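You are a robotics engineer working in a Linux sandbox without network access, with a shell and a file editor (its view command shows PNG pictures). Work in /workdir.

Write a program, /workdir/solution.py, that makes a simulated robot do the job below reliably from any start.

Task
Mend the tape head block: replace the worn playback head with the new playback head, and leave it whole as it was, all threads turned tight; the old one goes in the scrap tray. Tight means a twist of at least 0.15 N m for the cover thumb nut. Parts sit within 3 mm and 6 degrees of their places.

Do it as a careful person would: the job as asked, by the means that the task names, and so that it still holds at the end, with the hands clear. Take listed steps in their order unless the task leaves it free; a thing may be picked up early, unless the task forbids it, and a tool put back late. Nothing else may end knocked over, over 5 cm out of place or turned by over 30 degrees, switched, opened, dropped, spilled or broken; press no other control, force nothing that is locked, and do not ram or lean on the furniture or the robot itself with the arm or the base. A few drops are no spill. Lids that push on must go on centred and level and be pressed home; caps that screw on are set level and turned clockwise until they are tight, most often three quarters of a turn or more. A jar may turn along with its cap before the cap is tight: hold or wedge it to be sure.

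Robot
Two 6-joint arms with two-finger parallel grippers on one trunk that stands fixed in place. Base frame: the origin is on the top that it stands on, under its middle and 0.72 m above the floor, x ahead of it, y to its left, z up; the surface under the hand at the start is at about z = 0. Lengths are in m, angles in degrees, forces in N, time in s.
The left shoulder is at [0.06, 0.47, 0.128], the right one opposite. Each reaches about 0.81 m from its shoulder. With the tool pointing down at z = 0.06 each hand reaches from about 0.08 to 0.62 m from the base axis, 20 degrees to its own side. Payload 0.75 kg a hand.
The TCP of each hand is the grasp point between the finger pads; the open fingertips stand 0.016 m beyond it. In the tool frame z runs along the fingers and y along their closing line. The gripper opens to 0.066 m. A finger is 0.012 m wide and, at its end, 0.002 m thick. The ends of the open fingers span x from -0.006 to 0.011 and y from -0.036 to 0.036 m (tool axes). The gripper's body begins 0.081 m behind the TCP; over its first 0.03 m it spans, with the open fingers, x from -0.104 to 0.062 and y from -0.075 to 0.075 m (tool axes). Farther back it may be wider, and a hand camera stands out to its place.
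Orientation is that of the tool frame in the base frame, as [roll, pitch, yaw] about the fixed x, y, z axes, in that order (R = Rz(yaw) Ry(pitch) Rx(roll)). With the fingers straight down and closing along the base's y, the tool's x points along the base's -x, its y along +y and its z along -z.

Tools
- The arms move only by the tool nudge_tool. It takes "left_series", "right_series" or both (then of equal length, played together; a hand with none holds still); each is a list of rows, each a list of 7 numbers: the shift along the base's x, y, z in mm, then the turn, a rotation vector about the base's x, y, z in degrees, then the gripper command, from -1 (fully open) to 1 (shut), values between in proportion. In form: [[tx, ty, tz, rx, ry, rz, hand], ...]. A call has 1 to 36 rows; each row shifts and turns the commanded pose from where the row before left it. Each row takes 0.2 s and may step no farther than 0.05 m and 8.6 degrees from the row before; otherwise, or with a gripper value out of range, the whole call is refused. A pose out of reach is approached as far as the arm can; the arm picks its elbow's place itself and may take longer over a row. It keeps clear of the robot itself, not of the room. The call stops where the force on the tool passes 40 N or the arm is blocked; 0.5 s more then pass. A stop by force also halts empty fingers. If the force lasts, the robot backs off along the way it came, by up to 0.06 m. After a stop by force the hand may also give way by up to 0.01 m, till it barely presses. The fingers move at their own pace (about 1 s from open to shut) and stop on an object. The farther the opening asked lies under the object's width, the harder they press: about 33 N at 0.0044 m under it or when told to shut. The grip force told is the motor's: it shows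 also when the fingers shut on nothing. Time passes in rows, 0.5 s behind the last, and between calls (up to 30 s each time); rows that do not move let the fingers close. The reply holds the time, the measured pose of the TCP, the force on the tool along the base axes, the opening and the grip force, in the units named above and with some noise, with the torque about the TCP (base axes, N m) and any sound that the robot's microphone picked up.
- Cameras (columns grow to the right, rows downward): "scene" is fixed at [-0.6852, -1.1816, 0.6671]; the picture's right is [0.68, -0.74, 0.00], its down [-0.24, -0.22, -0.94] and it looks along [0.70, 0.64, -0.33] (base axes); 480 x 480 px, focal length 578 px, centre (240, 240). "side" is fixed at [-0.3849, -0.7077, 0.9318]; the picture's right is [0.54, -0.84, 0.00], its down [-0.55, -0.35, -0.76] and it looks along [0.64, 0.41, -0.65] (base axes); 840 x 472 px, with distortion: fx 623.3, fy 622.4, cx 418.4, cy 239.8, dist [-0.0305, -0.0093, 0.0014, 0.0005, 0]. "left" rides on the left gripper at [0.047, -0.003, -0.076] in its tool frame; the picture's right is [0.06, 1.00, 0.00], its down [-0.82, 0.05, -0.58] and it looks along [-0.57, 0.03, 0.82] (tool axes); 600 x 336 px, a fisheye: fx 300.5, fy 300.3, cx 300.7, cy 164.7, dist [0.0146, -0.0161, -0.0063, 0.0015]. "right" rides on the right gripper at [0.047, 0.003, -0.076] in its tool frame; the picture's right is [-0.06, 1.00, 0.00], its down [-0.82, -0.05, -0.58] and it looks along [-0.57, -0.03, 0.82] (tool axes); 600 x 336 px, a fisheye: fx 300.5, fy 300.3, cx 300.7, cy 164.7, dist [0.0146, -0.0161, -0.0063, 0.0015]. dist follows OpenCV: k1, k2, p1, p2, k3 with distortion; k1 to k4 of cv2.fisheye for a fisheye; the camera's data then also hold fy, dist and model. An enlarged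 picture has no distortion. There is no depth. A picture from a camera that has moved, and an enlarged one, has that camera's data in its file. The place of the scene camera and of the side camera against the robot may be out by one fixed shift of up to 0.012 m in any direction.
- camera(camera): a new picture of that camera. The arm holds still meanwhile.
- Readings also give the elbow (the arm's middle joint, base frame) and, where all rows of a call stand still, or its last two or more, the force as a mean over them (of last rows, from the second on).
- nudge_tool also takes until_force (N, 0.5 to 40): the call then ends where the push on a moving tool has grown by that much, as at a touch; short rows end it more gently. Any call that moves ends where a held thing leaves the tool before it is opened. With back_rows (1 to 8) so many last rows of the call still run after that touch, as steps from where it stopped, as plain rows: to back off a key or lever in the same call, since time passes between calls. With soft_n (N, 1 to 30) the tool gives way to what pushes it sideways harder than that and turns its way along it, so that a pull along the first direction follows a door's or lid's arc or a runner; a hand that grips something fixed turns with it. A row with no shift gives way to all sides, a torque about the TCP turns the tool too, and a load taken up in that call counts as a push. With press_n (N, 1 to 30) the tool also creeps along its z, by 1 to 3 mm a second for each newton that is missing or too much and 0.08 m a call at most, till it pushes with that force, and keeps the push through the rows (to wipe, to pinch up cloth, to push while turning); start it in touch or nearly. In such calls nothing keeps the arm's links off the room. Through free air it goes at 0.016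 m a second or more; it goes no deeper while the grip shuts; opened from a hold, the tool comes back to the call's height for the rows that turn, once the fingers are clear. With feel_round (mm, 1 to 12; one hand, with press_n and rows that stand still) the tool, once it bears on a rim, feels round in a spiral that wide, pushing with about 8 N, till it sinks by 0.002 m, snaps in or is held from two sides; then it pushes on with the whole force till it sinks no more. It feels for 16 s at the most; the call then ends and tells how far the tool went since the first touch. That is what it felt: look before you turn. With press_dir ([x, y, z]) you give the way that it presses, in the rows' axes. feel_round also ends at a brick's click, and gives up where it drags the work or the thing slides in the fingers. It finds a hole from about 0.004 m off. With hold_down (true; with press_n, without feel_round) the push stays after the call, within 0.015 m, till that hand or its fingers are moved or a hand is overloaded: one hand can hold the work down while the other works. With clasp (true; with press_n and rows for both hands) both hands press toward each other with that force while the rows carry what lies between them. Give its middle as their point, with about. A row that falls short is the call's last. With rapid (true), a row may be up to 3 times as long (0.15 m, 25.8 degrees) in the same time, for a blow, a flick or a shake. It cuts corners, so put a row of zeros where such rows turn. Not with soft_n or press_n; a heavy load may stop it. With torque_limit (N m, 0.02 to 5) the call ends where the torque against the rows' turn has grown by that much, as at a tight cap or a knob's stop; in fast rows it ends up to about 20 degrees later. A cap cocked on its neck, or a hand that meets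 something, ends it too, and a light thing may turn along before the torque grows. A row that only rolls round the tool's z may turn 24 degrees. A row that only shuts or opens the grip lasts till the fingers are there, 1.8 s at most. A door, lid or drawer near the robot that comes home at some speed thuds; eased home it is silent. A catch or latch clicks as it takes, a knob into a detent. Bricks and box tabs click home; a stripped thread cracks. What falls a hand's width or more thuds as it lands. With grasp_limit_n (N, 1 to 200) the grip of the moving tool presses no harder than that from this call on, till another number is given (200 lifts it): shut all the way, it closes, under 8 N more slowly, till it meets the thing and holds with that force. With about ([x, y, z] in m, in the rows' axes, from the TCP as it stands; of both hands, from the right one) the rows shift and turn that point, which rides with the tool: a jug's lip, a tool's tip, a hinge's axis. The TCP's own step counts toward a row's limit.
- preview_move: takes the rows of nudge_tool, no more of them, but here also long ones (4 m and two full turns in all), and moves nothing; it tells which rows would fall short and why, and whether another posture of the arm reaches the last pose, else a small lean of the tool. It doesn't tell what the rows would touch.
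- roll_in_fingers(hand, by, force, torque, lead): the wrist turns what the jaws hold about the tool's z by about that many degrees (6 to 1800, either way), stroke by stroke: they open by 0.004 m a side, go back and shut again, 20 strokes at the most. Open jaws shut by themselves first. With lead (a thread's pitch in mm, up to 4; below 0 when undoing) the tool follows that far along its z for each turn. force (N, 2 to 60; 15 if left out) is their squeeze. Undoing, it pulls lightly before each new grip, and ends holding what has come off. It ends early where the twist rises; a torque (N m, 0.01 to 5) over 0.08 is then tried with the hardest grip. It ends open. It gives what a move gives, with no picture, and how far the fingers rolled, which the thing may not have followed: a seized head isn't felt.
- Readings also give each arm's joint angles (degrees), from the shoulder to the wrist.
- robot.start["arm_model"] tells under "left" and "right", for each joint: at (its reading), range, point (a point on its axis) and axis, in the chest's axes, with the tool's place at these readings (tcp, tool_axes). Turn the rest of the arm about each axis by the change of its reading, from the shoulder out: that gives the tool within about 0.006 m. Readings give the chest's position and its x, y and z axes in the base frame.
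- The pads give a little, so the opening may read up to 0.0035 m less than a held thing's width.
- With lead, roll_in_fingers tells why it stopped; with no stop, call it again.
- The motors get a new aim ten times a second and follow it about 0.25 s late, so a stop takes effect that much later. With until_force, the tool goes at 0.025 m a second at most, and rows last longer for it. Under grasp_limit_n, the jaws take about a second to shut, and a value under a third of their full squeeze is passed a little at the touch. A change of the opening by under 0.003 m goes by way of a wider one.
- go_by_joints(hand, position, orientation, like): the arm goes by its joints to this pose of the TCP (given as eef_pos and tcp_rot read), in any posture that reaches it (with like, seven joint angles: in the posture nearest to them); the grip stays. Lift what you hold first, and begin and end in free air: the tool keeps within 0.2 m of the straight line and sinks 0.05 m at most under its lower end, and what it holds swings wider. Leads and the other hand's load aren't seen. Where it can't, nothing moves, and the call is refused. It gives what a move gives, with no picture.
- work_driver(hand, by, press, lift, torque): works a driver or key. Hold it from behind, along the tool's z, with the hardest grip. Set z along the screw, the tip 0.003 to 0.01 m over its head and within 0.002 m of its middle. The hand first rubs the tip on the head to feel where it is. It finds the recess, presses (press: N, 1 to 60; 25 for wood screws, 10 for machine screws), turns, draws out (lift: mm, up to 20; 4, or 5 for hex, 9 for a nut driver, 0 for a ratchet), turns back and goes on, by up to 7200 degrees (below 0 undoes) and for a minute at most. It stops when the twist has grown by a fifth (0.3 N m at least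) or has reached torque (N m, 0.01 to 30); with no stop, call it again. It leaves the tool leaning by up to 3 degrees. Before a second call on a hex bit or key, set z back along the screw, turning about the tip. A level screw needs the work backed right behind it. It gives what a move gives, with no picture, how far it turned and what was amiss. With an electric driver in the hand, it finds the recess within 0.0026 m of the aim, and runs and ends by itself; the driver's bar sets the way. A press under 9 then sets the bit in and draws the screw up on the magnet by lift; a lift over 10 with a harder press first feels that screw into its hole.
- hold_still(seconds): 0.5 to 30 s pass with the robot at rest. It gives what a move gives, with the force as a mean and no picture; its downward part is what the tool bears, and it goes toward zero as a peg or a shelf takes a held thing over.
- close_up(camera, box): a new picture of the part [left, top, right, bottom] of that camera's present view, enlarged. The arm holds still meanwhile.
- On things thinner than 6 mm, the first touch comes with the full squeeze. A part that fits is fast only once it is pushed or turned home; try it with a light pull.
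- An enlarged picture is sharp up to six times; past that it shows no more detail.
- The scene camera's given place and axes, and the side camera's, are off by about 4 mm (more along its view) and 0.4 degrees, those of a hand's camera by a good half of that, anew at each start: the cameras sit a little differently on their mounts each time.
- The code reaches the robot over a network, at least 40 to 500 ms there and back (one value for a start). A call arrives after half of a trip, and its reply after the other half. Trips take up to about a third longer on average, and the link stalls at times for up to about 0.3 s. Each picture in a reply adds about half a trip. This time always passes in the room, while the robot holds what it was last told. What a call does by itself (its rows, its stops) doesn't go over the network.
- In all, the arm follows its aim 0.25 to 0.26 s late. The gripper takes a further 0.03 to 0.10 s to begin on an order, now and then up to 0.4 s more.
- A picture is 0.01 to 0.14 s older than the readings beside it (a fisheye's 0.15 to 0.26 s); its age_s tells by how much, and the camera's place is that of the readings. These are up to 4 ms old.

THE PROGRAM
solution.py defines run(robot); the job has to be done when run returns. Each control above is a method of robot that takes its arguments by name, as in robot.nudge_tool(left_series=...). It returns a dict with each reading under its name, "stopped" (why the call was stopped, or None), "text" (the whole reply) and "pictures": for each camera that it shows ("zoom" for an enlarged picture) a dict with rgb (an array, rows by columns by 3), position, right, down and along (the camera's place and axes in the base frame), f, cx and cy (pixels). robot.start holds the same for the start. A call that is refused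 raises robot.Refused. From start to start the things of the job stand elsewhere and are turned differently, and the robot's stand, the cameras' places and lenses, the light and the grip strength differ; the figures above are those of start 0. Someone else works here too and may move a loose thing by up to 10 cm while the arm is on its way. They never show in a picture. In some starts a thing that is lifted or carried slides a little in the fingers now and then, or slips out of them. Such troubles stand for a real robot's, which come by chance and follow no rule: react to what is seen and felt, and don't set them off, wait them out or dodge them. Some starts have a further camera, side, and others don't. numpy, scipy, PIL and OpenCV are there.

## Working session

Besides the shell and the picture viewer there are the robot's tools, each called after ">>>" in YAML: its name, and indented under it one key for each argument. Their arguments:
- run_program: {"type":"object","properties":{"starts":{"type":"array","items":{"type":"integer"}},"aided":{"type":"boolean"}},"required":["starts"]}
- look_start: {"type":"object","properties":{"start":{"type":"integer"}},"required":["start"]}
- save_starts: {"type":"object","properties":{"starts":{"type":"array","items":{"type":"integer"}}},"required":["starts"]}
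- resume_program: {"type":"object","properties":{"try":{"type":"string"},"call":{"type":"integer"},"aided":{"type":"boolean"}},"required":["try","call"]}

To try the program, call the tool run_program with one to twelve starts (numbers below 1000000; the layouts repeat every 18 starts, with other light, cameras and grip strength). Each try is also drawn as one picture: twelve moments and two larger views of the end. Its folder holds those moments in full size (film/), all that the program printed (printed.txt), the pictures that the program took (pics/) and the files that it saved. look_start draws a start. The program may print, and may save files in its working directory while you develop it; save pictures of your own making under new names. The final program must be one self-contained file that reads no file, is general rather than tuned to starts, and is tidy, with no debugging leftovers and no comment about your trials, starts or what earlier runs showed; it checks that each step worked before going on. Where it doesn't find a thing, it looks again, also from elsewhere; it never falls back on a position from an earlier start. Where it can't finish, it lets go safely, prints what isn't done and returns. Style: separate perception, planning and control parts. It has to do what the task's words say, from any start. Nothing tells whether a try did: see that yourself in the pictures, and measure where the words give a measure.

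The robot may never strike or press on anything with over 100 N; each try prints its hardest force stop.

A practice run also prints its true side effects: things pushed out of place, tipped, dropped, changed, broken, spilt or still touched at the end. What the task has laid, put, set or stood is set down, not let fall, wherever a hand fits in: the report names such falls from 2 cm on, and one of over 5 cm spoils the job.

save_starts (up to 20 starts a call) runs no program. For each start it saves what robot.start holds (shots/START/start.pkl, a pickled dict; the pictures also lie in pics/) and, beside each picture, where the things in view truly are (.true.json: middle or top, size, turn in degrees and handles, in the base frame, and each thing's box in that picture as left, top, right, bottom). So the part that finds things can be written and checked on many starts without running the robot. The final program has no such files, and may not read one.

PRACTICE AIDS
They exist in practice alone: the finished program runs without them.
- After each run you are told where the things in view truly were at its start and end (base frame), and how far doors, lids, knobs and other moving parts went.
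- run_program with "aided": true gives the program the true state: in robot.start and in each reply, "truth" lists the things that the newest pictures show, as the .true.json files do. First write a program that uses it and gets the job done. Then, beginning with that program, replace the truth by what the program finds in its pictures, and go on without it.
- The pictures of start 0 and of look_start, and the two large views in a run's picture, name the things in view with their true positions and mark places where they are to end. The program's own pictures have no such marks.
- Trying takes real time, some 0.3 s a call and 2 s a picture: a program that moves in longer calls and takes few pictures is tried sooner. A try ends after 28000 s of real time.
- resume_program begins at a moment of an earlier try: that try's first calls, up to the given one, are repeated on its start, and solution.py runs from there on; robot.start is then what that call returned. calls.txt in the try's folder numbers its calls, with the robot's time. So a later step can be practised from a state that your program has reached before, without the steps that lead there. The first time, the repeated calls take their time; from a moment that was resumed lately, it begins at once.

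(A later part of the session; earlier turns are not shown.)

```bash
cd /workdir; wc -l dev/new/*; cat dev/new/09_terrain.py dev/new/10_plan.py
```

```text
    19 dev/new/00_head.py
    80 dev/new/01_geom.py
   119 dev/new/02_shape.py
    87 dev/new/03_models.py
    79 dev/new/04_view.py
   182 dev/new/05_fit.py
    66 dev/new/06_kin.py
   147 dev/new/07_world.py
   119 dev/new/08_things.py
    90 dev/new/09_terrain.py
   253 dev/new/10_plan.py
   216 dev/new/11_arm.py
   100 dev/new/12_hands.py
   223 dev/new/13_eyes.py
   296 dev/new/14_job.py
  2076 total
class Terrain:
    """Maps of the table top: where it is bare, and how high things may stand on it."""
    CELL = 4 * MM
    ORIGIN = np.array([-0.24, -0.8])
    POINTS = plane_grid(ORIGIN[0] + CELL * np.arange(270), ORIGIN[1] + CELL * np.arange(401), 0.0)

    def __init__(self, bench, shoulders):
        self.bench = bench
        self.robot = np.where(self.distance_to((0, 0)) < 0.04, 1.0, 0.0)
        for shoulder in shoulders:
            self.robot[self.distance_to(shoulder) < 0.06] = 0.2
        self.bare, self.explained = np.zeros((2, *self.robot.shape), bool)
        self.ceiling = np.zeros(self.robot.shape)

    def distance_to(self, point):
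        return np.linalg.norm(self.POINTS[..., :2] - point[:2], axis=2)

    def distances(self, mask):
        """How far each cell lies from the nearest one in the mask."""
        return ndimage.distance_transform_edt(~mask) * self.CELL

    def closed(self, mask, radius):
        """The mask with the gaps filled that a disc of this radius does not fit into."""
        return self.distances(self.distances(mask) > radius) > radius

    def cells(self, points):
        """The indices of the cells under the points."""
        return tuple(np.clip(np.rint((points[..., k] - self.ORIGIN[k]) / self.CELL), 0, size - 1).astype(np.int32)
                     for k, size in enumerate(self.robot.shape))

    def chart(self, looks):
        """Sorts the cells by their colours into bare table, flat things, dark surroundings and what may be tall."""
        table, low, bright, seen = np.zeros((4, *self.robot.shape), bool)
        for look in looks:
            layers = [look.colour('table'), look.colour('red') + look.colour('wood'),
                      look.light / np.float32(1.4 * look.limb.table_colour[2])]
            values, shown = look.at(np.dstack(layers), self.POINTS)
            seen |= shown
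            for mask, value in zip((table, low, bright), np.moveaxis(values, 2, 0)):
                mask |= ndimage.binary_opening(shown & (value > 0.5), np.ones((3, 3)))
        patches, _ = ndimage.label(ndimage.binary_opening(table, np.ones((5, 5))))
        self.bare = patches == 1 + np.bincount(patches.ravel(), minlength=2)[1:].argmax()
        low = ndimage.binary_fill_holes(self.distances(low) < 0.01)
        tall = self.closed(bright & ~self.bare & ~low | ~seen & (self.POINTS[..., 0] > 0.3), 0.05)
        self.ceiling = np.select([self.bare, low, tall], [0.0, 0.02, 0.27], 0.08)

    def relief(self, things):
        """The heights of some things whose places are known."""
        heights = np.zeros(self.robot.shape)
        for thing in things:
            for *_, corners in thing.shape.solids:
                corners = apply(self.bench.pose(thing), corners)
                outline = cv2.convexHull(np.column_stack(self.cells(corners)[::-1]))
                heights = np.maximum(heights, cv2.fillConvexPoly(0 * heights, outline, corners[:, 2].max()))
        return heights

    def explain(self, thing):
        """Puts down to a thing that has been found whatever the pictures showed around it."""
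        self.explained |= self.distances(self.relief([thing]) > 0) < 0.015 + thing.size[2] / 2

    def occupy(self, point):
        """Notes that something lies here."""
        self.bare &= self.distance_to(point) > 0.03

    def known(self, without=()):
        """The heights of the things of the job."""
        return self.relief([thing for thing in self.bench.standing() if thing not in without])

    def feared(self):
        """The heights of all else, taking it to rise steeply from its rim."""
        depth = self.distances(self.bare | self.explained)
        return np.minimum(self.ceiling, 0.02 + 4 * depth) * (depth > 0)

    def room(self, without=()):
        """How far each cell lies from anything that is not bare table."""
        return self.distances(~self.bare | (self.robot + self.known(without) > 0))

    def leads(self, thing, looks):
        """The places, likeliest first, where the pictures show a patch of the thing's size, at best of its colour."""
        points = self.POINTS + UP * thing.size[2] * 0.7
        allowed = (self.distances(self.closed(self.bare, 0.09)) < 0.015) & (self.known([thing]) < 0.02)
        size = np.sqrt(thing.size[0] * thing.size[1]) / self.CELL
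        scores = np.zeros(self.robot.shape)
        for look in looks:
            likeness = 0.2 * look.colour(None) * (1 - look.colour('wood')) + 0.8 * look.colour(thing.colour)
            likeness, shown = look.at(cv2.GaussianBlur(likeness, (0, 0), 1.5), points)
            inner, outer = (ndimage.gaussian_filter(likeness * shown, size * share) for share in (0.25, 0.8))
            scores = np.maximum(scores, (inner - 2 * outer) * allowed)
        peaks = (scores == ndimage.maximum_filter(scores, int(size) + 15)) & (scores > 0.02)
        return points[peaks][np.argsort(-scores[peaks])]
# ======================================================================================================================
# Planning
# ======================================================================================================================

def hand_points(gap):
    """Points on the outside of the hand, in the tool's frame."""
    fingers = np.unique(np.vstack(list(finger_points(gap, FINGER_PIECES[:1], 3))).round(5), axis=0)
    ring = circle(2, sides=20)
    body = ring * np.where(ring[:, :1] < 0, [104, 75], [62, 75])
    rest = [at_height(body * share, -81) for share in (0.4, 0.7, 1)]
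    rest += [at_height(body, -111), at_height(ring[::2] * 60, -160), at_height(ring[::2] * 50, -220)]
    return np.vstack([fingers, np.vstack(rest) * MM])


def outline_points(shape):
    return np.vstack([shape.corners, shape.edges[::6, :3]])


def carried(poses, points):
    """The points as each of many poses carries them."""
    poses = np.asarray(poses, np.float32)
    return points.astype(np.float32) @ poses[:, :3, :3].transpose(0, 2, 1) + poses[:, None, :3, 3]


def excess(value, scale):
    """A cost that sets in where the value passes zero."""
    return (np.maximum(value, 0) / scale) ** 2


def within_reach(chain, pose, radius=np.inf):
    """The pose, moved toward the shoulder if the wrist would lie beyond the radius or stretch the arm."""
    wrist = chain.wrist(pose)
    radius = min(radius, np.sqrt(max(chain.span(15) ** 2 - wrist[2] ** 2, 0.01)))
    return flat(*wrist[:2] * min(0.0, radius / np.linalg.norm(wrist[:2]) - 1)) @ pose


def joint_line(chain, vias):
    """Joint angles in small steps along straight lines through the given ones."""
    track = [vias[0]]
    for start, end in zip(vias, vias[1:]):
        distance, angle = apart(chain.forward(start), chain.forward(end))
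        count = int(max(distance / 0.012, angle / 5, np.abs(end - start).max() / 5)) + 1
        track += list(np.linspace(start, end, count + 1)[1:])
    return np.array(track)


def paced(chain, track):
    """Joint angles along a track at the pace of the rows, slower up and down than across."""
    poses = [chain.forward(angles) for angles in track]
    steps = [max(np.linalg.norm((b - a)[:3, 3] / [0.036, 0.036, 0.02]), apart(a, b)[1] / 7.5, 1e-6)
             for a, b in zip(poses, poses[1:])]
    clock = np.cumsum([0] + steps)
    times = np.linspace(0, clock[-1], int(clock[-1]) + 2)[1:]
    return np.column_stack([np.interp(times, clock, joint) for joint in np.transpose(track)])


@dataclass
class Goals:
    """Poses for a part, what each of them costs, and whether they lie on the block."""
    poses: np.ndarray
    costs: np.ndarray
    on_block: bool = False


@dataclass
class Move:
    """The next carry of a part: by which arm and grip, to which pose, and whether that is a goal or a halt."""
    limb: Limb
    grip: Grip
    pose: np.ndarray
    final: bool


class Planner:
    """Chooses arms, grips, places, viewpoints and routes by their cost in reach and nearness to things."""
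    HANDLING = 8.0  # the cost of setting a part down and taking it up again
    CARRYING = 5.0  # the cost of a metre

    def __init__(self, bench, terrain, limbs):
        self.bench, self.terrain, self.limbs = bench, terrain, limbs
        self.failures = []

    def maps(self, without=()):
        return ndimage.maximum_filter(self.terrain.known(without), 3) + self.terrain.robot, self.terrain.feared()

    @staticmethod
    def strain(limb, tools):
        """The cost of the arm's postures for the tool's poses; infinite out of reach."""
        angles = limb.chain.inverse(tools)
        leeway = limb.chain.leeway(angles)
        cost = excess([20, 15, 32, 20, 25, 25] - leeway, 10).sum(-1) + (angles[..., 3] / 60) ** 2
        return np.where(leeway.min(-1) < 7, np.inf, cost + (angles[..., 5] / 200) ** 2)

    @staticmethod
    def crowding(limb, tools, points):
        """The cost of bringing the hand's points near the trunk or the shoulder, most of all with the elbow folded."""
        trunk, shoulder = (np.linalg.norm(points[..., :2] - centre, axis=2).min(1)
                           for centre in (0, limb.chain.shoulder[:2]))
        folded = ramp(limb.chain.inverse(tools)[:, 2], 140, 152)
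        return excess(0.065 - trunk, 0.012) + excess(0.065 - shoulder, 0.01) + folded * excess(0.11 - shoulder, 0.02)

    def effort(self, limb, tools, gap, maps, margin=5 * MM):
        """The cost of the tool's poses; infinite where the arm cannot take them or the hand would hit something."""
        costs = self.strain(limb, tools)
        chosen = np.isfinite(costs)
        points = carried(tools[chosen], hand_points(gap))
        cells = self.terrain.cells(points)
        known, feared = ((layer[cells] - points[..., 2]).max(1) for layer in maps)
        costs[chosen] += np.where(known > 0, np.inf, excess(known + margin, margin) + excess(feared + 0.02, 0.025))
        costs[chosen] += self.crowding(limb, tools[chosen], points)
        for side, failed in self.failures:
            if side == limb.side:
                miss = np.sum(((tools - failed)[:, :3] / [0.6, 0.6, 0.6, 0.08]) ** 2, (1, 2))
                costs += 5 * np.exp(-miss)
        return costs

    def handling(self, part, poses, options, on_block):
        """The cost of taking up or setting down the part at each of the poses with each arm and grip."""
        maps = self.maps([part, self.bench.block] if on_block else [part])
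        costs = np.full((len(poses), len(options)), np.inf)
        for column, (limb, grip) in enumerate(options):
            tools = poses @ grip.pose
            chosen = (np.abs(tools[:, 2, 1]) < 0.3) & (tools[:, 2, 2] < -0.55)
            if chosen.any() and (not on_block or grip.from_above and grip.cost < 1):
                tools = tools[chosen]
                clear = raised(tools, part.depth + 0.02) if on_block else drawn_back(tools, 0.04)
                costs[chosen, column] = (self.effort(limb, tools, grip.width + 0.014, maps) + self.strain(limb, clear)
                                         + 4 * (1 + tools[:, 2, 2]) + grip.cost / 2)
        return costs

    def sites(self, part, rests):
        """Poses in which the part can lie on bare table."""
        room = self.terrain.room([part])
        spots = self.terrain.POINTS[::9, ::9][room[::9, ::9] > 0.035]
        reach = np.min([np.linalg.norm((spots - limb.chain.shoulder)[:, :2], axis=1) for limb in self.limbs], 0)
        lies = [flat(0, 0, 0, yaw) @ rest for rest, _ in rests for yaw in range(0, 360, 30)]
        poses = np.array([frame(spot) for spot in spots[reach < 0.58]]).reshape(-1, 1, 4, 4) @ lies
        poses = poses.reshape(-1, 4, 4)
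        clearance = room[self.terrain.cells(carried(poses, outline_points(part.shape)[::3]))].min(1)
        fits = clearance > 0.02
        return Goals(poses[fits], excess(0.06 - clearance[fits], 0.015))

    def aside(self, part):
        """Places for a part until it is needed again, off the ground that both arms reach and from the new head."""
        sites = self.sites(part, part.rests[:1])
        spots = sites.poses[:, :3, 3]
        farther = np.max([np.linalg.norm((spots - limb.chain.shoulder)[:, :2], axis=1) for limb in self.limbs], 0)
        costs = sites.costs + np.minimum(excess(0.7 - farther, 0.08), 2.0)
        if self.bench.new.state == 'loose':
            costs += excess(0.16 - np.linalg.norm(spots - self.bench.pose(self.bench.new)[:3, 3], axis=1), 0.04)
        return Goals(sites.poses, costs)

    def in_tray(self, part):
        tray = self.bench.pose(self.bench.tray)
        offsets = [(x, y, yaw) for x in (-0.02, 0, 0.02) for y in (-0.012, 0, 0.012) for yaw in range(0, 360, 30)]
        poses = [tray @ flat(x, y, 4 * MM, yaw) for x, y, yaw in offsets]
        return Goals(np.array(poses), np.array([np.hypot(x, y) / 0.02 for x, y, _ in offsets]))

    def on_seat(self, part):
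        seat = self.bench.pose(self.bench.block) @ part.seat
        poses = [seat @ flat(0, 0, 0, yaw) for yaw in (range(0, 360, 15) if part in self.bench.nuts else [0])]
        return Goals(np.array(poses), np.zeros(len(poses)), on_block=True)

    def next_move(self, part, source, goals, hold=None):
        """The first carry of the cheapest way to a goal, with up to two halts for a new grip or the other arm."""
        options = [(limb, grip) for limb in self.limbs for grip in part.grips] + ([hold] if hold else [])
        if hold:
            take = np.append(np.full(len(options) - 1, np.inf), 0.0)
        else:
            take = self.handling(part, source[None], options, part.state == 'seated')[0]

        def way(start, ends):
            return self.CARRYING * np.linalg.norm(ends[..., :2, 3] - start[..., :2, 3], axis=-1)

        def best(costs, poses, final):
            row, column = np.unravel_index(costs.argmin(), costs.shape)
            return costs[row, column], Move(*options[column], poses[row], final)

        if not len(goals.poses):
            raise Trouble(f'there is no room for the {part.name}')
        arrive = self.handling(part, goals.poses, options, goals.on_block) + goals.costs[:, None]
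        choices = [best(take + arrive + way(source, goals.poses)[:, None], goals.poses, True)]
        for rests, enough in ((part.rests[:1], 2 * self.HANDLING), (part.rests[:5], 4 * self.HANDLING)):
            sites = self.sites(part, rests) if min(cost for cost, _ in choices) > enough else None
            if sites is None or not len(sites.poses):
                continue
            use, halt = self.handling(part, sites.poses, options, False), sites.costs + self.HANDLING
            onward = (use + arrive.min(0)).min(1) + way(goals.poses[arrive.min(1).argmin()], sites.poses)
            onward = np.minimum(onward, (use + (use + (halt + onward)[:, None]).min(0)).min(1))
            choices.append(best(take + use + (halt + onward + way(source, sites.poses))[:, None], sites.poses, False))
        cost, move = min(choices, key=lambda choice: choice[0])
        if not np.isfinite(cost):
            raise Trouble(f'no arm can take the {part.name} to its place')
        return move

    def turning(self, nut, turn):
        """The arm, and the tool's pose in the nut's frame, from which it best rolls by the turn about the nut."""
        starts = np.array([hand_pose([0, 0, 21 * MM], heading) for heading in range(0, 360, 10)])
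        maps, choices = self.maps([self.bench.block]), []
        for limb in self.limbs:
            tools = self.bench.pose(nut) @ starts
            costs = np.mean([self.effort(limb, tools @ flat(0, 0, 0, roll), 0.03, maps) for roll in
                             np.linspace(0, turn, 12)], 0) + self.strain(limb, raised(tools, 0.035))
            choices.append((costs.min(), limb, starts[costs.argmin()]))
        cost, limb, start = min(choices, key=lambda choice: choice[0])
        if not np.isfinite(cost):
            raise Trouble(f'no arm can turn the {nut.name}')
        return limb, start

    def viewpoint(self, spot, distance, taken, postures):
        """An arm and a pose from which its camera sees the spot, from another side than in the looks taken.

        The postures give, for each arm that may be used, its joint angles and the cost of using it.
        """
        ray, camera = np.array([-0.37, 0, 0.93]), np.array([0.047, 0, -0.076])
        ways = np.array([(heading, lean, share) for heading in range(0, 360, 20) for lean in (-25, -10, 5, 20, 35)
                         for share in (1, 1.25, 1.6)])
        tools = np.array([hand_pose(spot, heading, lean) @ frame(-camera - share * distance * ray)
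                          for heading, lean, share in ways])
        costs = ((ways[:, 1] - 5) / 20) ** 2 + 8 * (ways[:, 2] - 1)
        for look in taken:
            costs += 8 * np.exp(-np.sum((tools[:, :3, :3] @ ray - unit(spot - look.camera[:3, 3])) ** 2, 1) / 0.5 ** 2)
        maps, choices = self.maps(), []
        for limb, (angles, toll) in postures.items():
            travel = np.abs(limb.chain.inverse(tools) - angles).max(1) / 120
            total = costs + toll + travel + self.effort(limb, tools, 0.066, maps, margin=0.02)
            choices.append((total.min(), limb, tools[total.argmin()]))
        cost, limb, tool = min(choices, key=lambda choice: choice[0])
        if not np.isfinite(cost):
            raise Trouble(f'no camera can be brought over {np.round(spot, 2)}')
        return limb, tool

    def route(self, limb, start, goal, points):
        """True joint angles, one set a row, that take the points on the tool low but clear over all things."""
        chain, terrain = limb.chain, self.terrain
        heights = np.maximum(ndimage.maximum_filter(np.maximum(terrain.known(), terrain.feared()), 7), 0.02)
        ends = [chain.inverse(start), chain.inverse(goal)]
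        choices = []
        for radius in (np.inf, 0.42, 0.28):
            inner = [chain.inverse(within_reach(chain, pose, radius)) for pose in (start, goal)]
            poses = np.array([chain.forward(angles) for angles in joint_line(chain, [ends[0], *inner, ends[1]])])
            cloud = carried(poses, points)
            needed = poses[:, 2, 3] + np.maximum((heights[terrain.cells(cloud)] - cloud[..., 2]).max(1) + 0.015, 0)
            needed = ndimage.maximum_filter1d(needed, 7)
            poses[:, 2, 3] = np.minimum(np.maximum.accumulate(needed), np.maximum.accumulate(needed[::-1])[::-1])
            reached = np.array([within_reach(chain, pose) for pose in poses])
            over = chain.inverse(reached)
            track = np.vstack([joint_line(chain, [ends[0], over[0]]), over, joint_line(chain, [over[-1], ends[1]])])
            cloud = carried(reached, points)
            brushes = np.any(np.maximum(terrain.robot, heights)[terrain.cells(cloud)] > cloud[..., 2], 1).sum()
            track = paced(chain, track)
            choices.append((len(track) + 5 * brushes + 50 * np.any(chain.leeway(track) < 0), track))
        return min(choices, key=lambda choice: choice[0])[1]
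```

```bash
cd /workdir; cat dev/new/11_arm.py dev/new/12_hands.py
```

```text
# ======================================================================================================================
# Control: the arms
# ======================================================================================================================

FINGERTIPS = flat(0, 0, 12 * MM)


def tolerances(across, along):
    """How far a step may miss, in the tool's frame, given the misses allowed across and along the fingers."""
    return np.concatenate([[across, across, along], np.radians([0.7, 0.7, 0.4]) * max(1, across / (0.5 * MM))])


class Link:
    """The robot's controls, with its newest readings and the sounds that it has heard."""

    def __init__(self, robot):
        self.robot, self.readings, self.sounds = robot, robot.start, ''

    def call(self, control, **arguments):
        try:
            reply = getattr(self.robot, control)(**arguments)
        except self.robot.Refused as refusal:
            raise Trouble(f'{control} was refused: {refusal}')
        if 'left_eef_pos' in reply:
            self.readings = reply
        self.sounds += str(reply.get('heard', ''))
        return reply


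class Arm:
    """Moves one arm to true poses, making up for the sag and the friction of its joints."""
    FRICTION = np.array([0.18, 0.45, 0.48, 0.1, 0.22, 0.15])  # degrees by which a turning joint trails its command
    BINDING = np.array([0.0, 1.5, 0.0, 0.0, 0.0, 0.0])  # degrees more for each metre of the hand's lever
    DROOP = np.array([0.0, -2.7, -1.4, 0.0, 0.0, 0.0])  # degrees of sag for each metre of that lever
    STIFFNESS = np.array([45.0, 230.0, 330.0, 10.0, 70.0, 10.0])  # N m for each radian
    SMALLEST_STEP = np.array([0.07, 0.13, 0.13, 0.05, 0.05, 0.12])
    OPEN = 66 * MM

    def __init__(self, link, limb):
        self.link, self.limb, self.chain, self.side = link, limb, limb.chain, limb.side
        self.aim = self.goal = tool_reading(link.readings, self.side)
        self.opening = self.OPEN
        self.trims = np.zeros((2, 6))  # what each joint has been found to need more, going back and forth

    @property
    def angles(self):
        return self.chain.inverse(tool_reading(self.link.readings, self.side))

    @property
    def pose(self):
        return self.limb.tool(self.angles)

    @property
    def gap(self):
        return self.link.readings[self.side + '_finger_gap']

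    @property
    def twisting(self):
        """The torque with which the last joint rolls the tool."""
        return -tool_reading(self.link.readings, self.side)[:3, 2] @ self.link.readings[self.side + '_wrist_torque']

    def height_over(self, pose):
        return self.pose[2, 3] - pose[2, 3]

    def look(self, wide=False):
        if wide:
            picture = self.link.call('camera', camera=self.side)['pictures'][self.side]
        else:
            picture = self.link.call('close_up', camera=self.side, box=[100, 0, 500, 336])['pictures']['zoom']
        return Look(picture, self.limb, self.angles, self.gap)

    def command_for(self, angles, way=0):
        """The command that holds the joints at these angles, or drives them there the given way (-1, 0, 1)."""
        levers = self.limb.levers(angles)
        lead = self.FRICTION + self.BINDING * np.abs(levers) + (self.trims[1] - self.trims[0]) / 2
        return np.clip(angles + self.DROOP * levers + self.trims.mean(0) + way * lead, *self.chain.limits.T)

    def nudge(self, rows, **options):
        """Plays (shift, turn, opening) rows; gives the reason if they were cut short."""
        rows = [np.hstack([shift / MM, turn, np.clip(1 - 2 * opening / self.OPEN, -1, 1)]).tolist()
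                for shift, turn, opening in rows]
        reply = self.link.call('nudge_tool', **{self.side + '_series': rows}, **options)
        reason = reply['stopped'] or 'out of reach' in reply['text'] and 'a pose was out of reach'
        if reason:
            self.reset_aim()
        return reason

    def reset_aim(self):
        """Commands the pose at which the arm stands, since the command is not known at the start or after a stop."""
        aim, self.aim = self.chain.forward(self.command_for(self.angles)), tool_reading(self.link.readings, self.side)
        with suppress(Trouble):
            self.link.call('go_by_joints', hand=self.side, position=aim[:3, 3].tolist(),
                           orientation=Rotation.from_matrix(aim[:3, :3]).as_euler('xyz', degrees=True).tolist(),
                           like=self.link.readings[self.side + '_joint angles'])
            self.aim = aim

    def send(self, commands, openings=None, **options):
        """Plays joint commands, each in as few rows as it takes; gives the reason if they were cut short."""
        rows, aim = [], self.aim
        for command, opening in zip(commands, openings or [self.opening] * len(commands)):
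            move = untwist(inv(aim) @ self.chain.forward(command))
            only_rolls = np.linalg.norm(move[:3]) < 0.02 * MM and np.linalg.norm(move[3:5]) < 1e-4
            move[:5] *= not only_rolls
            shift, turn = aim[:3, :3] @ move[:3], np.degrees(aim[:3, :3] @ move[3:])
            count = 1 + int(max(np.linalg.norm(shift) / 0.049, np.linalg.norm(turn) / (23.9 if only_rolls else 8.5)))
            rows += [(shift / count, turn / count, opening)] * count
            aim = frame(aim[:3, 3] + shift, rot(turn) @ aim[:3, :3])
        for first in range(0, len(rows), 36):
            reason = self.nudge(rows[first:first + 36], **options)
            if reason:
                return reason
        self.aim = aim
        return None

    def follow(self, track):
        """Goes through true joint angles, one set a row; gives the reason if it was cut short."""
        commands, previous, way = [], self.angles, np.zeros(6)
        for angles in map(self.limb.readings_for, track):
            way = np.where(np.abs(angles - previous) > 0.02, np.sign(angles - previous), way)
            commands.append(self.command_for(angles, way))
            previous = angles
        return self.send(commands + [commands[-1], self.command_for(previous)])

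    def line_to(self, pose, pace):
        """True joint angles along the straight way to a pose, as far as the joints allow."""
        start = self.pose
        distance, angle = apart(start, pose)
        shares = np.linspace(0, 1, int(max(distance / pace, angle / 6)) + 2)
        track = self.chain.inverse(np.array([start @ twist(untwist(inv(start) @ pose) * share) for share in shares]))
        allowed = (self.chain.leeway(track[1:]).min(1) > 0) & (np.abs(np.diff(track, axis=0)).max(1) < 30)
        return track[1:][:np.cumprod(allowed).sum()] if allowed[0] else track[:1]

    def swing(self, track):
        """Goes along a planned track in free air."""
        self.goal, self.trims = self.chain.forward(track[-1]), self.trims / 2
        self._check(self.follow(track), 0.02)

    def slide(self, pose, pace=6 * MM):
        """Goes straight to a pose nearby."""
        self.goal = pose
        self._check(self.follow(self.line_to(pose, pace)), 0.012)

    def retreat(self, pose):
        """Goes straight toward a pose nearby, as far as it can."""
        self.follow(self.line_to(within_reach(self.chain, pose), 8 * MM))

    def _check(self, reason, tolerance):
        distance, angle = apart(self.pose, self.goal)
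        if reason or distance > tolerance or angle > 8:
            raise Trouble(reason or f'the {self.side} arm fell short by {distance:.3f} m and {angle:.0f} degrees')

    def _edge(self, pose, tip, scale, push=0.0):
        """One small step of a tip on the tool, in which the wrist makes up for what the big joints would miss.

        Gives the joint angles aimed at, the way that each joint was driven, and the reason if it was cut short.
        """
        angles = self.angles
        miss = untwist(inv(self.pose @ tip) @ pose @ tip) / scale
        slopes = np.radians(adjoint(inv(tip)) @ self.chain.jacobian(angles)) / scale[:, None]
        active = np.ones(6, bool)
        for joints in (slice(0, 3), slice(0, 6), slice(0, 0)):
            step = np.linalg.lstsq(slopes * active, miss, rcond=None)[0]
            active[joints] &= np.abs(step[joints]) > self.SMALLEST_STEP[joints]
        way, goal = np.sign(step) * active, angles + step
        driven = self.command_for(goal, way) + np.degrees(push * self.limb.levers(angles) / self.STIFFNESS)
        return goal, way, self.send([driven] * 3 + [self.command_for(goal)] * 2)

    def settle(self, pose, across, along, tip=FINGERTIPS, tries=8):
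        """Edges the joints on till the tool rests at a pose, learning how far each of them trails its command."""
        self.goal, scale = pose, tolerances(across, along)
        for _ in range(tries):
            miss = untwist(inv(self.pose @ tip) @ pose @ tip) / scale
            if max(np.linalg.norm(miss[:2]), np.abs(miss[2:]).max()) < 1:
                return
            goal, way, reason = self._edge(pose, tip, scale)
            self._check(reason, 0.012)
            short = 0.6 * np.clip(goal - self.angles, -0.5, 0.5)
            self.trims = np.clip(self.trims + short * [way < 0, way > 0], -0.9, 0.9)

    def descend(self, pose, tip, push=0.0):
        """Steps straight down to a pose, or till something bears the tool, pressing that much harder than lightly."""
        give = np.sum(self.limb.levers(self.angles) ** 2 / self.STIFFNESS)
        step, stalls = np.clip(6 * give, 2.5 * MM, 6 * MM), 0
        while stalls < 2 and self.height_over(pose) > -2 * MM:
            height = self.height_over(pose)
            *_, reason = self._edge(raised(pose, height - step), tip, tolerances(0.4 * MM, 1.5 * MM), push)
            if reason or push and height - self.height_over(pose) < step:
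                break
            stalls = stalls + 1 + (height < 2 * MM) if height - self.height_over(pose) < step / 3 else 0
        self.send([self.command_for(self.angles)])

    def feel_round(self):
        """Lets the tool feel round for a way down from the rim that it bears on."""
        still = [(np.zeros(3), np.zeros(3), self.opening)] * 3
        if not self.nudge(still, press_n=8, feel_round=3, press_dir=[0, 0, -1]):
            self.reset_aim()

    def set_fingers(self, opening, **options):
        """Opens or shuts the fingers and waits for them."""
        self.opening = opening
        self.nudge([(np.zeros(3), np.zeros(3), opening)], **options)

    def roll(self, turn):
        """Turns the last joint alone, the others staying as they were commanded."""
        reason = self.send([self.chain.inverse(self.aim) + [0, 0, 0, 0, 0, turn]])
        if reason:
            raise Trouble(reason)

    def strokes(self, turn, count, squeeze):
        """Turns what lies between the fingers by strokes of the last joint, coming back open each time."""
        rolls = np.linspace(0, turn, int(abs(turn) / 23.5) + 2)
        commands = list(self.chain.inverse(self.aim) + np.outer(rolls, np.eye(6)[5]))
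        openings = ([0.0] * len(rolls) + [self.opening] * len(rolls)) * count + [self.opening] * 3
        commands = (commands + commands[::-1]) * count + commands[:1] * 3
        self.goal = self.pose
        self._check(self.send(commands, openings, grasp_limit_n=squeeze), 0.012)
class Hands:
    """Both arms: one works, with or without a part in its fingers, while the other waits out of the way."""

    def __init__(self, link, bench, planner):
        self.bench, self.planner = bench, planner
        self.arms = {limb: Arm(link, limb) for limb in planner.limbs}
        self.arm, self.part, self.width = None, None, None

    @staticmethod
    def waiting_pose(arm):
        return hand_pose(arm.chain.shoulder * [1, 0.96, 0] + [0.2, 0, 0.33], 0)

    def withdraw(self):
        """Draws both arms in, and only then swings them aside, so that they cannot meet."""
        for arm in self.arms.values():
            arm.reset_aim()
        for kept in ([0, 5], []):
            for arm in self.arms.values():
                goal = arm.chain.inverse(self.waiting_pose(arm))
                goal[kept] = arm.angles[kept]
                arm.swing(paced(arm.chain, joint_line(arm.chain, [arm.angles, goal])))

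    def use(self, limb):
        if self.arm is not self.arms[limb]:
            self.park()
            self.arm = self.arms[limb]
        return self.arm

    def park(self):
        if self.arm:
            self.go(self.waiting_pose(self.arm))
            self.arm = None

    def go(self, pose):
        """Takes the working hand to a pose through free air."""
        points = hand_points(max(self.arm.gap, self.arm.opening))
        if self.part:
            points = np.vstack([points, apply(self.in_hand, outline_points(self.part.shape))])
        self.arm.swing(self.planner.route(self.arm.limb, self.arm.pose, pose, points))

    def postures(self):
        """For each arm its joint angles and the cost of turning to it."""
        return {limb: (arm.angles, 0 if self.arm in (arm, None) else 4) for limb, arm in self.arms.items()}

    @property
    def in_hand(self):
        """The held part's pose in the tool's frame."""
        return self.bench.world['held']

    @property
    def held_pose(self):
        return self.arm.pose @ self.in_hand

    @property
    def tip(self):
        """The foot of the held part, as a point on the tool."""
        return frame(self.in_hand[:3, 3])

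    def hold(self):
        return (self.arm.limb, Grip(inv(self.in_hand), self.width)) if self.part else None

    def close_on(self, part, grip):
        """Shuts the fingers, which centre the part and set it square between them."""
        shift = untwist(inv(self.arm.pose) @ self.bench.pose(part) @ grip.pose) * [1, 0, 1, 0, 1, 0]
        self.arm.set_fingers(0, grasp_limit_n=30)
        if abs(self.arm.gap - grip.width) > 3.5 * MM:
            gap = self.arm.gap
            self.arm.set_fingers(grip.width + 10 * MM)
            raise Trouble(f'the fingers closed to {gap:.4f} m instead of on the {part.name}')
        pose = twist(shift) @ inv(grip.pose)
        self.bench.world.declare('held', pose, spread((0.8, 0.3, 0.8), (0.5, 1.5, 1.0), inv(pose)))
        self.part, self.width = part, grip.width
        self.bench.mark(part, 'held')

    def still_holding(self):
        """Tells whether a part is in the fingers, and gives it up as lost if it has left them."""
        if self.part and self.arm.gap < self.width - 5 * MM:
            self.bench.lose(self.part, self.held_pose)
            self.part = None
        return self.part is not None

    def check_hold(self):
        part = self.part
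        if not self.still_holding():
            raise Trouble(f'the {part.name} has slipped out of the fingers')

    def lower(self, tool, push=0.0):
        """Lowers the held part toward a pose of the tool till it bears on something; gives its height over that."""
        self.arm.descend(tool, self.tip, push)
        self.check_hold()
        return self.arm.height_over(tool)

    def let_go(self, clearance):
        """Opens the fingers by that much and draws them back."""
        self.arm.set_fingers(self.width + clearance)
        self.part = None
        self.back_off()

    def back_off(self):
        self.arm.retreat(drawn_back(self.arm.pose, 0.035))
```

```bash
cd /workdir; cat dev/new/13_eyes.py
```

```text
# ======================================================================================================================
# Control: looking
# ======================================================================================================================

class Eyes:
    """Moves the cameras to find things, and keeps the bench up to date with what they show."""
    LOOKOUTS = ((0.22, 0.2, 0), (0.2, 0.27, -55), (0.24, 0.3, 40))  # x, y and heading of the left hand

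    def __init__(self, bench, terrain, planner, hands):
        self.bench, self.terrain, self.planner, self.hands = bench, terrain, planner, hands
        self.world = bench.world
        self.outlook = []

    def survey(self, lookout):
        """Takes wide pictures of the whole table with both cameras."""
        x, y, heading = lookout
        self.outlook = []
        for limb in self.planner.limbs:
            arm, side = self.hands.use(limb), np.sign(limb.chain.shoulder[1])
            arm.opening = arm.OPEN
            for lean in (-26, -2, 22):
                self.hands.go(hand_pose((x, side * y, 0.3), side * heading, lean))
                self.outlook.append(arm.look(wide=True))
            if limb.table_colour is None:
                limb.table_colour = commonest_colour(self.outlook[-3:])

    def look_at(self, spot, distance, taken=(), limb=None):
        """Takes a picture of a spot from another side than the looks taken so far."""
        postures = {key: value for key, value in self.hands.postures().items() if limb in (None, key)}
        limb, pose = self.planner.viewpoint(spot, distance, taken, postures)
        arm = self.hands.use(limb)
        arm.opening = arm.OPEN
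        self.hands.go(pose)
        return arm.look()

    def calibrate(self, limb):
        """Measures where a camera sits from the fingers in its pictures, and its arm's errors from the block."""
        block, taken = self.bench.block, []
        for _ in range(2):
            look = self.look_at(apply(self.bench.pose(block), 0.04 * UP), 0.2, taken, limb)
            guess, covariance = self.world.expect(limb.sight_of_fingers)
            look.blocked[:] = False
            fit = search(look, finger_shape(look.gap), guess, 2 * covariance + spread(0.3, 0.02))
            if fit.support > 0.5:
                self.world.learn(limb.sight_of_fingers, Fit(fit.pose, fit.covariance + spread(0.2, 0.05)))
            look.block_fingers(inv(self.world[limb.mount]), look.gap)
            self.confirm(block, look)
            taken.append(look)

    def _follow(self, look, name, shape, model, slacks, sure, gain, screens=()):
        """Updates a pose by a fit near where it is expected, giving it more slack till the fit is sure.

        A fit with more slack counts only if it gains that much support. Tells whether the picture shows the shape.
        """
        guess, covariance = self.world.expect(model)
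        best, needed = Fit(guess, covariance), None
        for slack in slacks:
            fit = search(look, shape, guess, 2 * (covariance + slack) + spread(0.5, 0.2), screens)
            if needed is None or fit.support > best.support + gain:
                best, needed = fit, slack
            if best.support > sure:
                break
        if best.support > 0.7 * sure:
            self.world.loosen(name, needed)
            self.world.learn(model, best)
            return True
        return False

    def _held_screen(self, look):
        part = self.hands.part
        return [(part.shape, inv(self.world[look.limb.mount]) @ self.hands.in_hand)] if part else []

    def track(self, thing, look):
        """Updates a thing's pose from a picture; tells whether the picture shows it about where it was."""
        look.limb.moved_to(look.angles)
        turn = 100 * MM / thing.size.max()
        level = frame(axes=self.world[thing.name][:3, :3].T)
        slacks = [spread((shift, shift, 0), (0, 0, shift * turn / 1.5), level) for shift in (0.3, 5)]
        model = look.limb.sight_of(thing.name, look.angles)
        sure = 0.66 if thing is self.bench.block else 0.52
        return self._follow(look, thing.name, thing.shape, model, slacks, sure, 0.05, self._held_screen(look))

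    def confirm(self, thing, look):
        if not self.track(thing, look):
            self.bench.lose(thing, self.world[thing.name])
            raise Trouble(f'the {thing.name} is not where it was')

    def see_held(self, look):
        """Updates the held part's pose, which may have slid in the fingers."""
        self.hands.check_hold()
        pads = inv(self.hands.in_hand) @ flat(3 * MM, 0, 12 * MM)
        slacks = [spread((sideways, 0.05, down), (0.1, 2.5 * down, 0.1), pads)
                  for sideways, down in ((0.15, 0.15), (0.7, 3.5), (3.5, 3.5))]
        self._follow(look, 'held', self.hands.part.shape, look.limb.sight_of_held('held'), slacks, 0.58, 0.24)

    def shows_bare(self, look, part, pose):
        """Whether the picture shows nothing but table where the held part is to lie."""
        corners = apply(pose, part.shape.corners)
        steps = [np.arange(low - 8 * MM, high + 8 * MM, 3 * MM) for low, high in zip(corners.min(0), corners.max(0))]
        points = plane_grid(*steps[:2], 0.0)
        edges, shown = look.at(look.outlines(), points)
        near = part.shape.hides(apply(inv(pose), pose[:3, 3] + UP), apply(inv(pose), points.reshape(-1, 3)), 8 * MM)
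        into_part = inv(self.hands.held_pose)
        hidden = part.shape.hides(apply(into_part, look.camera[:3, 3]), apply(into_part, points.reshape(-1, 3)), 4 * MM)
        return np.sum((shown & (edges > 0.5)).ravel() & near & ~hidden) < 12

    def seating(self, part, expected, doubt):
        """A part's pose against its seat, as pictures from two sides show it; None if it is not there.

        The doubt is that in the height, in millimetres, of the pose at which it is expected.
        """
        bench, taken, supports = self.bench, [], []
        others = bench.block_without(part)
        self.world.declare('seating', part.seat @ expected, spread((1, 1, doubt), (1.5, 1.5, 3)))
        for _ in range(2):
            spot = apply(bench.pose(bench.block) @ self.world['seating'], UP * part.size[2] / 2)
            look = self.look_at(spot, 0.15, taken)
            self.confirm(bench.block, look)
            block = inv(look.camera) @ bench.pose(bench.block)

            def model(values):
                return block @ values['seating'], {'seating': np.eye(6)}
            guess, covariance = self.world.expect(model)
            fit = search(look, part.shape, guess, covariance + spread(0.4, 0.3), [(others, block)])
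            self.world.learn(model, Fit(fit.pose, fit.covariance + spread(0.2, 0.2)))
            supports.append(fit.support)
            taken.append(look)
        return inv(part.seat) @ self.world['seating'] if np.mean(supports) > 0.4 else None

    def find(self, thing):
        """Looks for a lost thing: where it was last, round about there, and then all over the table."""
        tried = []
        for spot in self._leads(thing, tried):
            if all(np.linalg.norm(spot - other) > 0.015 for other in tried) and self._examine(thing, spot):
                return
            tried.append(spot)
        raise Trouble(f'the {thing.name} was not found')

    def _floors(self, thing, spot, radius):
        """The heights of the broad level surfaces near a spot that the thing may lie on."""
        bench, floors = self.bench, [0.0]
        if thing in bench.parts and np.linalg.norm((spot - bench.pose(bench.block)[:3, 3])[:2]) < radius + 0.12:
            floors += [0.016] + [0.062] * (bench.cover.state == 'seated')
        return floors

    def _sweep(self, look, thing, centre, radius, avoided=()):
        heights = self.terrain.known([thing])

        def allowed(points):
            gaps = [np.linalg.norm(points - spot, axis=2) > 0.015 for spot in avoided]
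            return np.all([np.abs(heights[self.terrain.cells(points)] - centre[2]) < 0.012, *gaps], 0)
        return Sweep(look, thing, centre, radius, allowed).best_places(thing.lies())

    def _leads(self, thing, tried):
        """Spots, on the surface under it, where the thing may be."""
        if thing.last_seen is not None:
            last, taken = apply(thing.last_seen, thing.middle) * [1, 1, 0], []
            if apply(thing.last_seen, thing.shape.corners)[:, 2].min() < 0.008:
                yield last
            for _ in range(3):
                taken.append(self.look_at(last, 0.26, taken))
                found = []
                for floor in self._floors(thing, last, 0.14):
                    scores, poses = self._sweep(taken[-1], thing, last + floor * UP, 0.14, tried)
                    found.append((scores.max(), apply(poses[scores.argmax()], thing.middle) * [1, 1, 0] + floor * UP))
                score, spot = max(found, key=lambda pair: pair[0])
                if score > 0.012:
                    yield spot
        for index, lookout in enumerate(self.LOOKOUTS):
            if index or thing.last_seen is not None:
                self.survey(lookout)
            yield from self.terrain.leads(thing, self.outlook)[:3] * [1, 1, 0]

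    def _examine(self, thing, spot):
        """Looks at a spot from three sides, and takes the thing's pose from the pictures if they show it there."""
        size, lies = thing.size.max(), thing.lies()
        looks, scores, poses = [], [], []

        def fitted(look, pose):
            prior = spread((3, 3, 7), (3.5, 3.5, 4), frame(thing.middle, pose[:3, :3].T))
            return search(look, thing.shape, inv(look.camera) @ pose, prior)

        for _ in range(3):
            looks.append(self.look_at(spot + UP * thing.size[2] / 2, 0.13 + 0.55 * size, looks))
            swept = self._sweep(looks[-1], thing, spot, 0.025 + 0.45 * size)
            scores.append(swept[0])
            poses.append(swept[1])
            best = poses[-1][scores[-1].argmax()]
            if len(looks) == 1 and fitted(looks[0], best).support < 0.3:
                return False
            spot = np.append(apply(best, thing.middle)[:2], spot[2])
        total, rivals = np.sum(scores, 0), []
        for index in np.argsort(-total):
            distinct = all(apart(lies[index], lies[other])[1] > 40 for other in rivals)
            if distinct and len(rivals) < 4 and (not rivals or total[index] > 0.6 * total.max()):
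                rivals.append(index)
        fits = {index: [fitted(look, pose[index]) for look, pose in zip(looks, poses)] for index in rivals}
        index = max(rivals, key=lambda index: sum(fit.evidence for fit in fits[index]) + 200 * total[index])
        if np.median([fit.support for fit in fits[index]]) < 0.4:
            return False
        if thing.colour and thing is not self.bench.block and max(
                look.colour_share(thing, fit.pose) for look, fit in zip(looks, fits[index])) < 0.25:
            return False
        return self._adopt(thing, looks, fits[index], [pose[index] for pose in poses])

    def _adopt(self, thing, looks, fits, poses):
        """Takes in a thing that was found; the looks together tell whether it lies on something."""
        first = int(np.argmax([fit.support for fit in fits]))
        pose, small = poses[first], thing in self.bench.parts
        level = frame(axes=pose[:3, :3].T)
        tilt = 3 if pose[2, 2] < 0.9 else 0.5 if small else 0.05
        self.world.declare(thing.name, pose, spread((20, 20, 7 if small else 0.3), (tilt, tilt, 8), level))
        looks[first].limb.moved_to(looks[first].angles)
        self.world.learn(looks[first].limb.sight_of(thing.name, looks[first].angles), fits[first])
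        if not any([self.track(thing, look) for look in looks if look is not looks[first]]):
            return False
        sunk = pose[2, 3] - self.world[thing.name][2, 3]
        if sunk > -4 * MM:
            on_floor = Fit(raised(self.world[thing.name], sunk), spread((100, 100, 0.3), 30, level))
            self.world.learn(lambda values: (values[thing.name], {thing.name: np.eye(6)}), on_floor)
        self.bench.mark(thing, 'loose')
        self.terrain.explain(thing)
        return True
```

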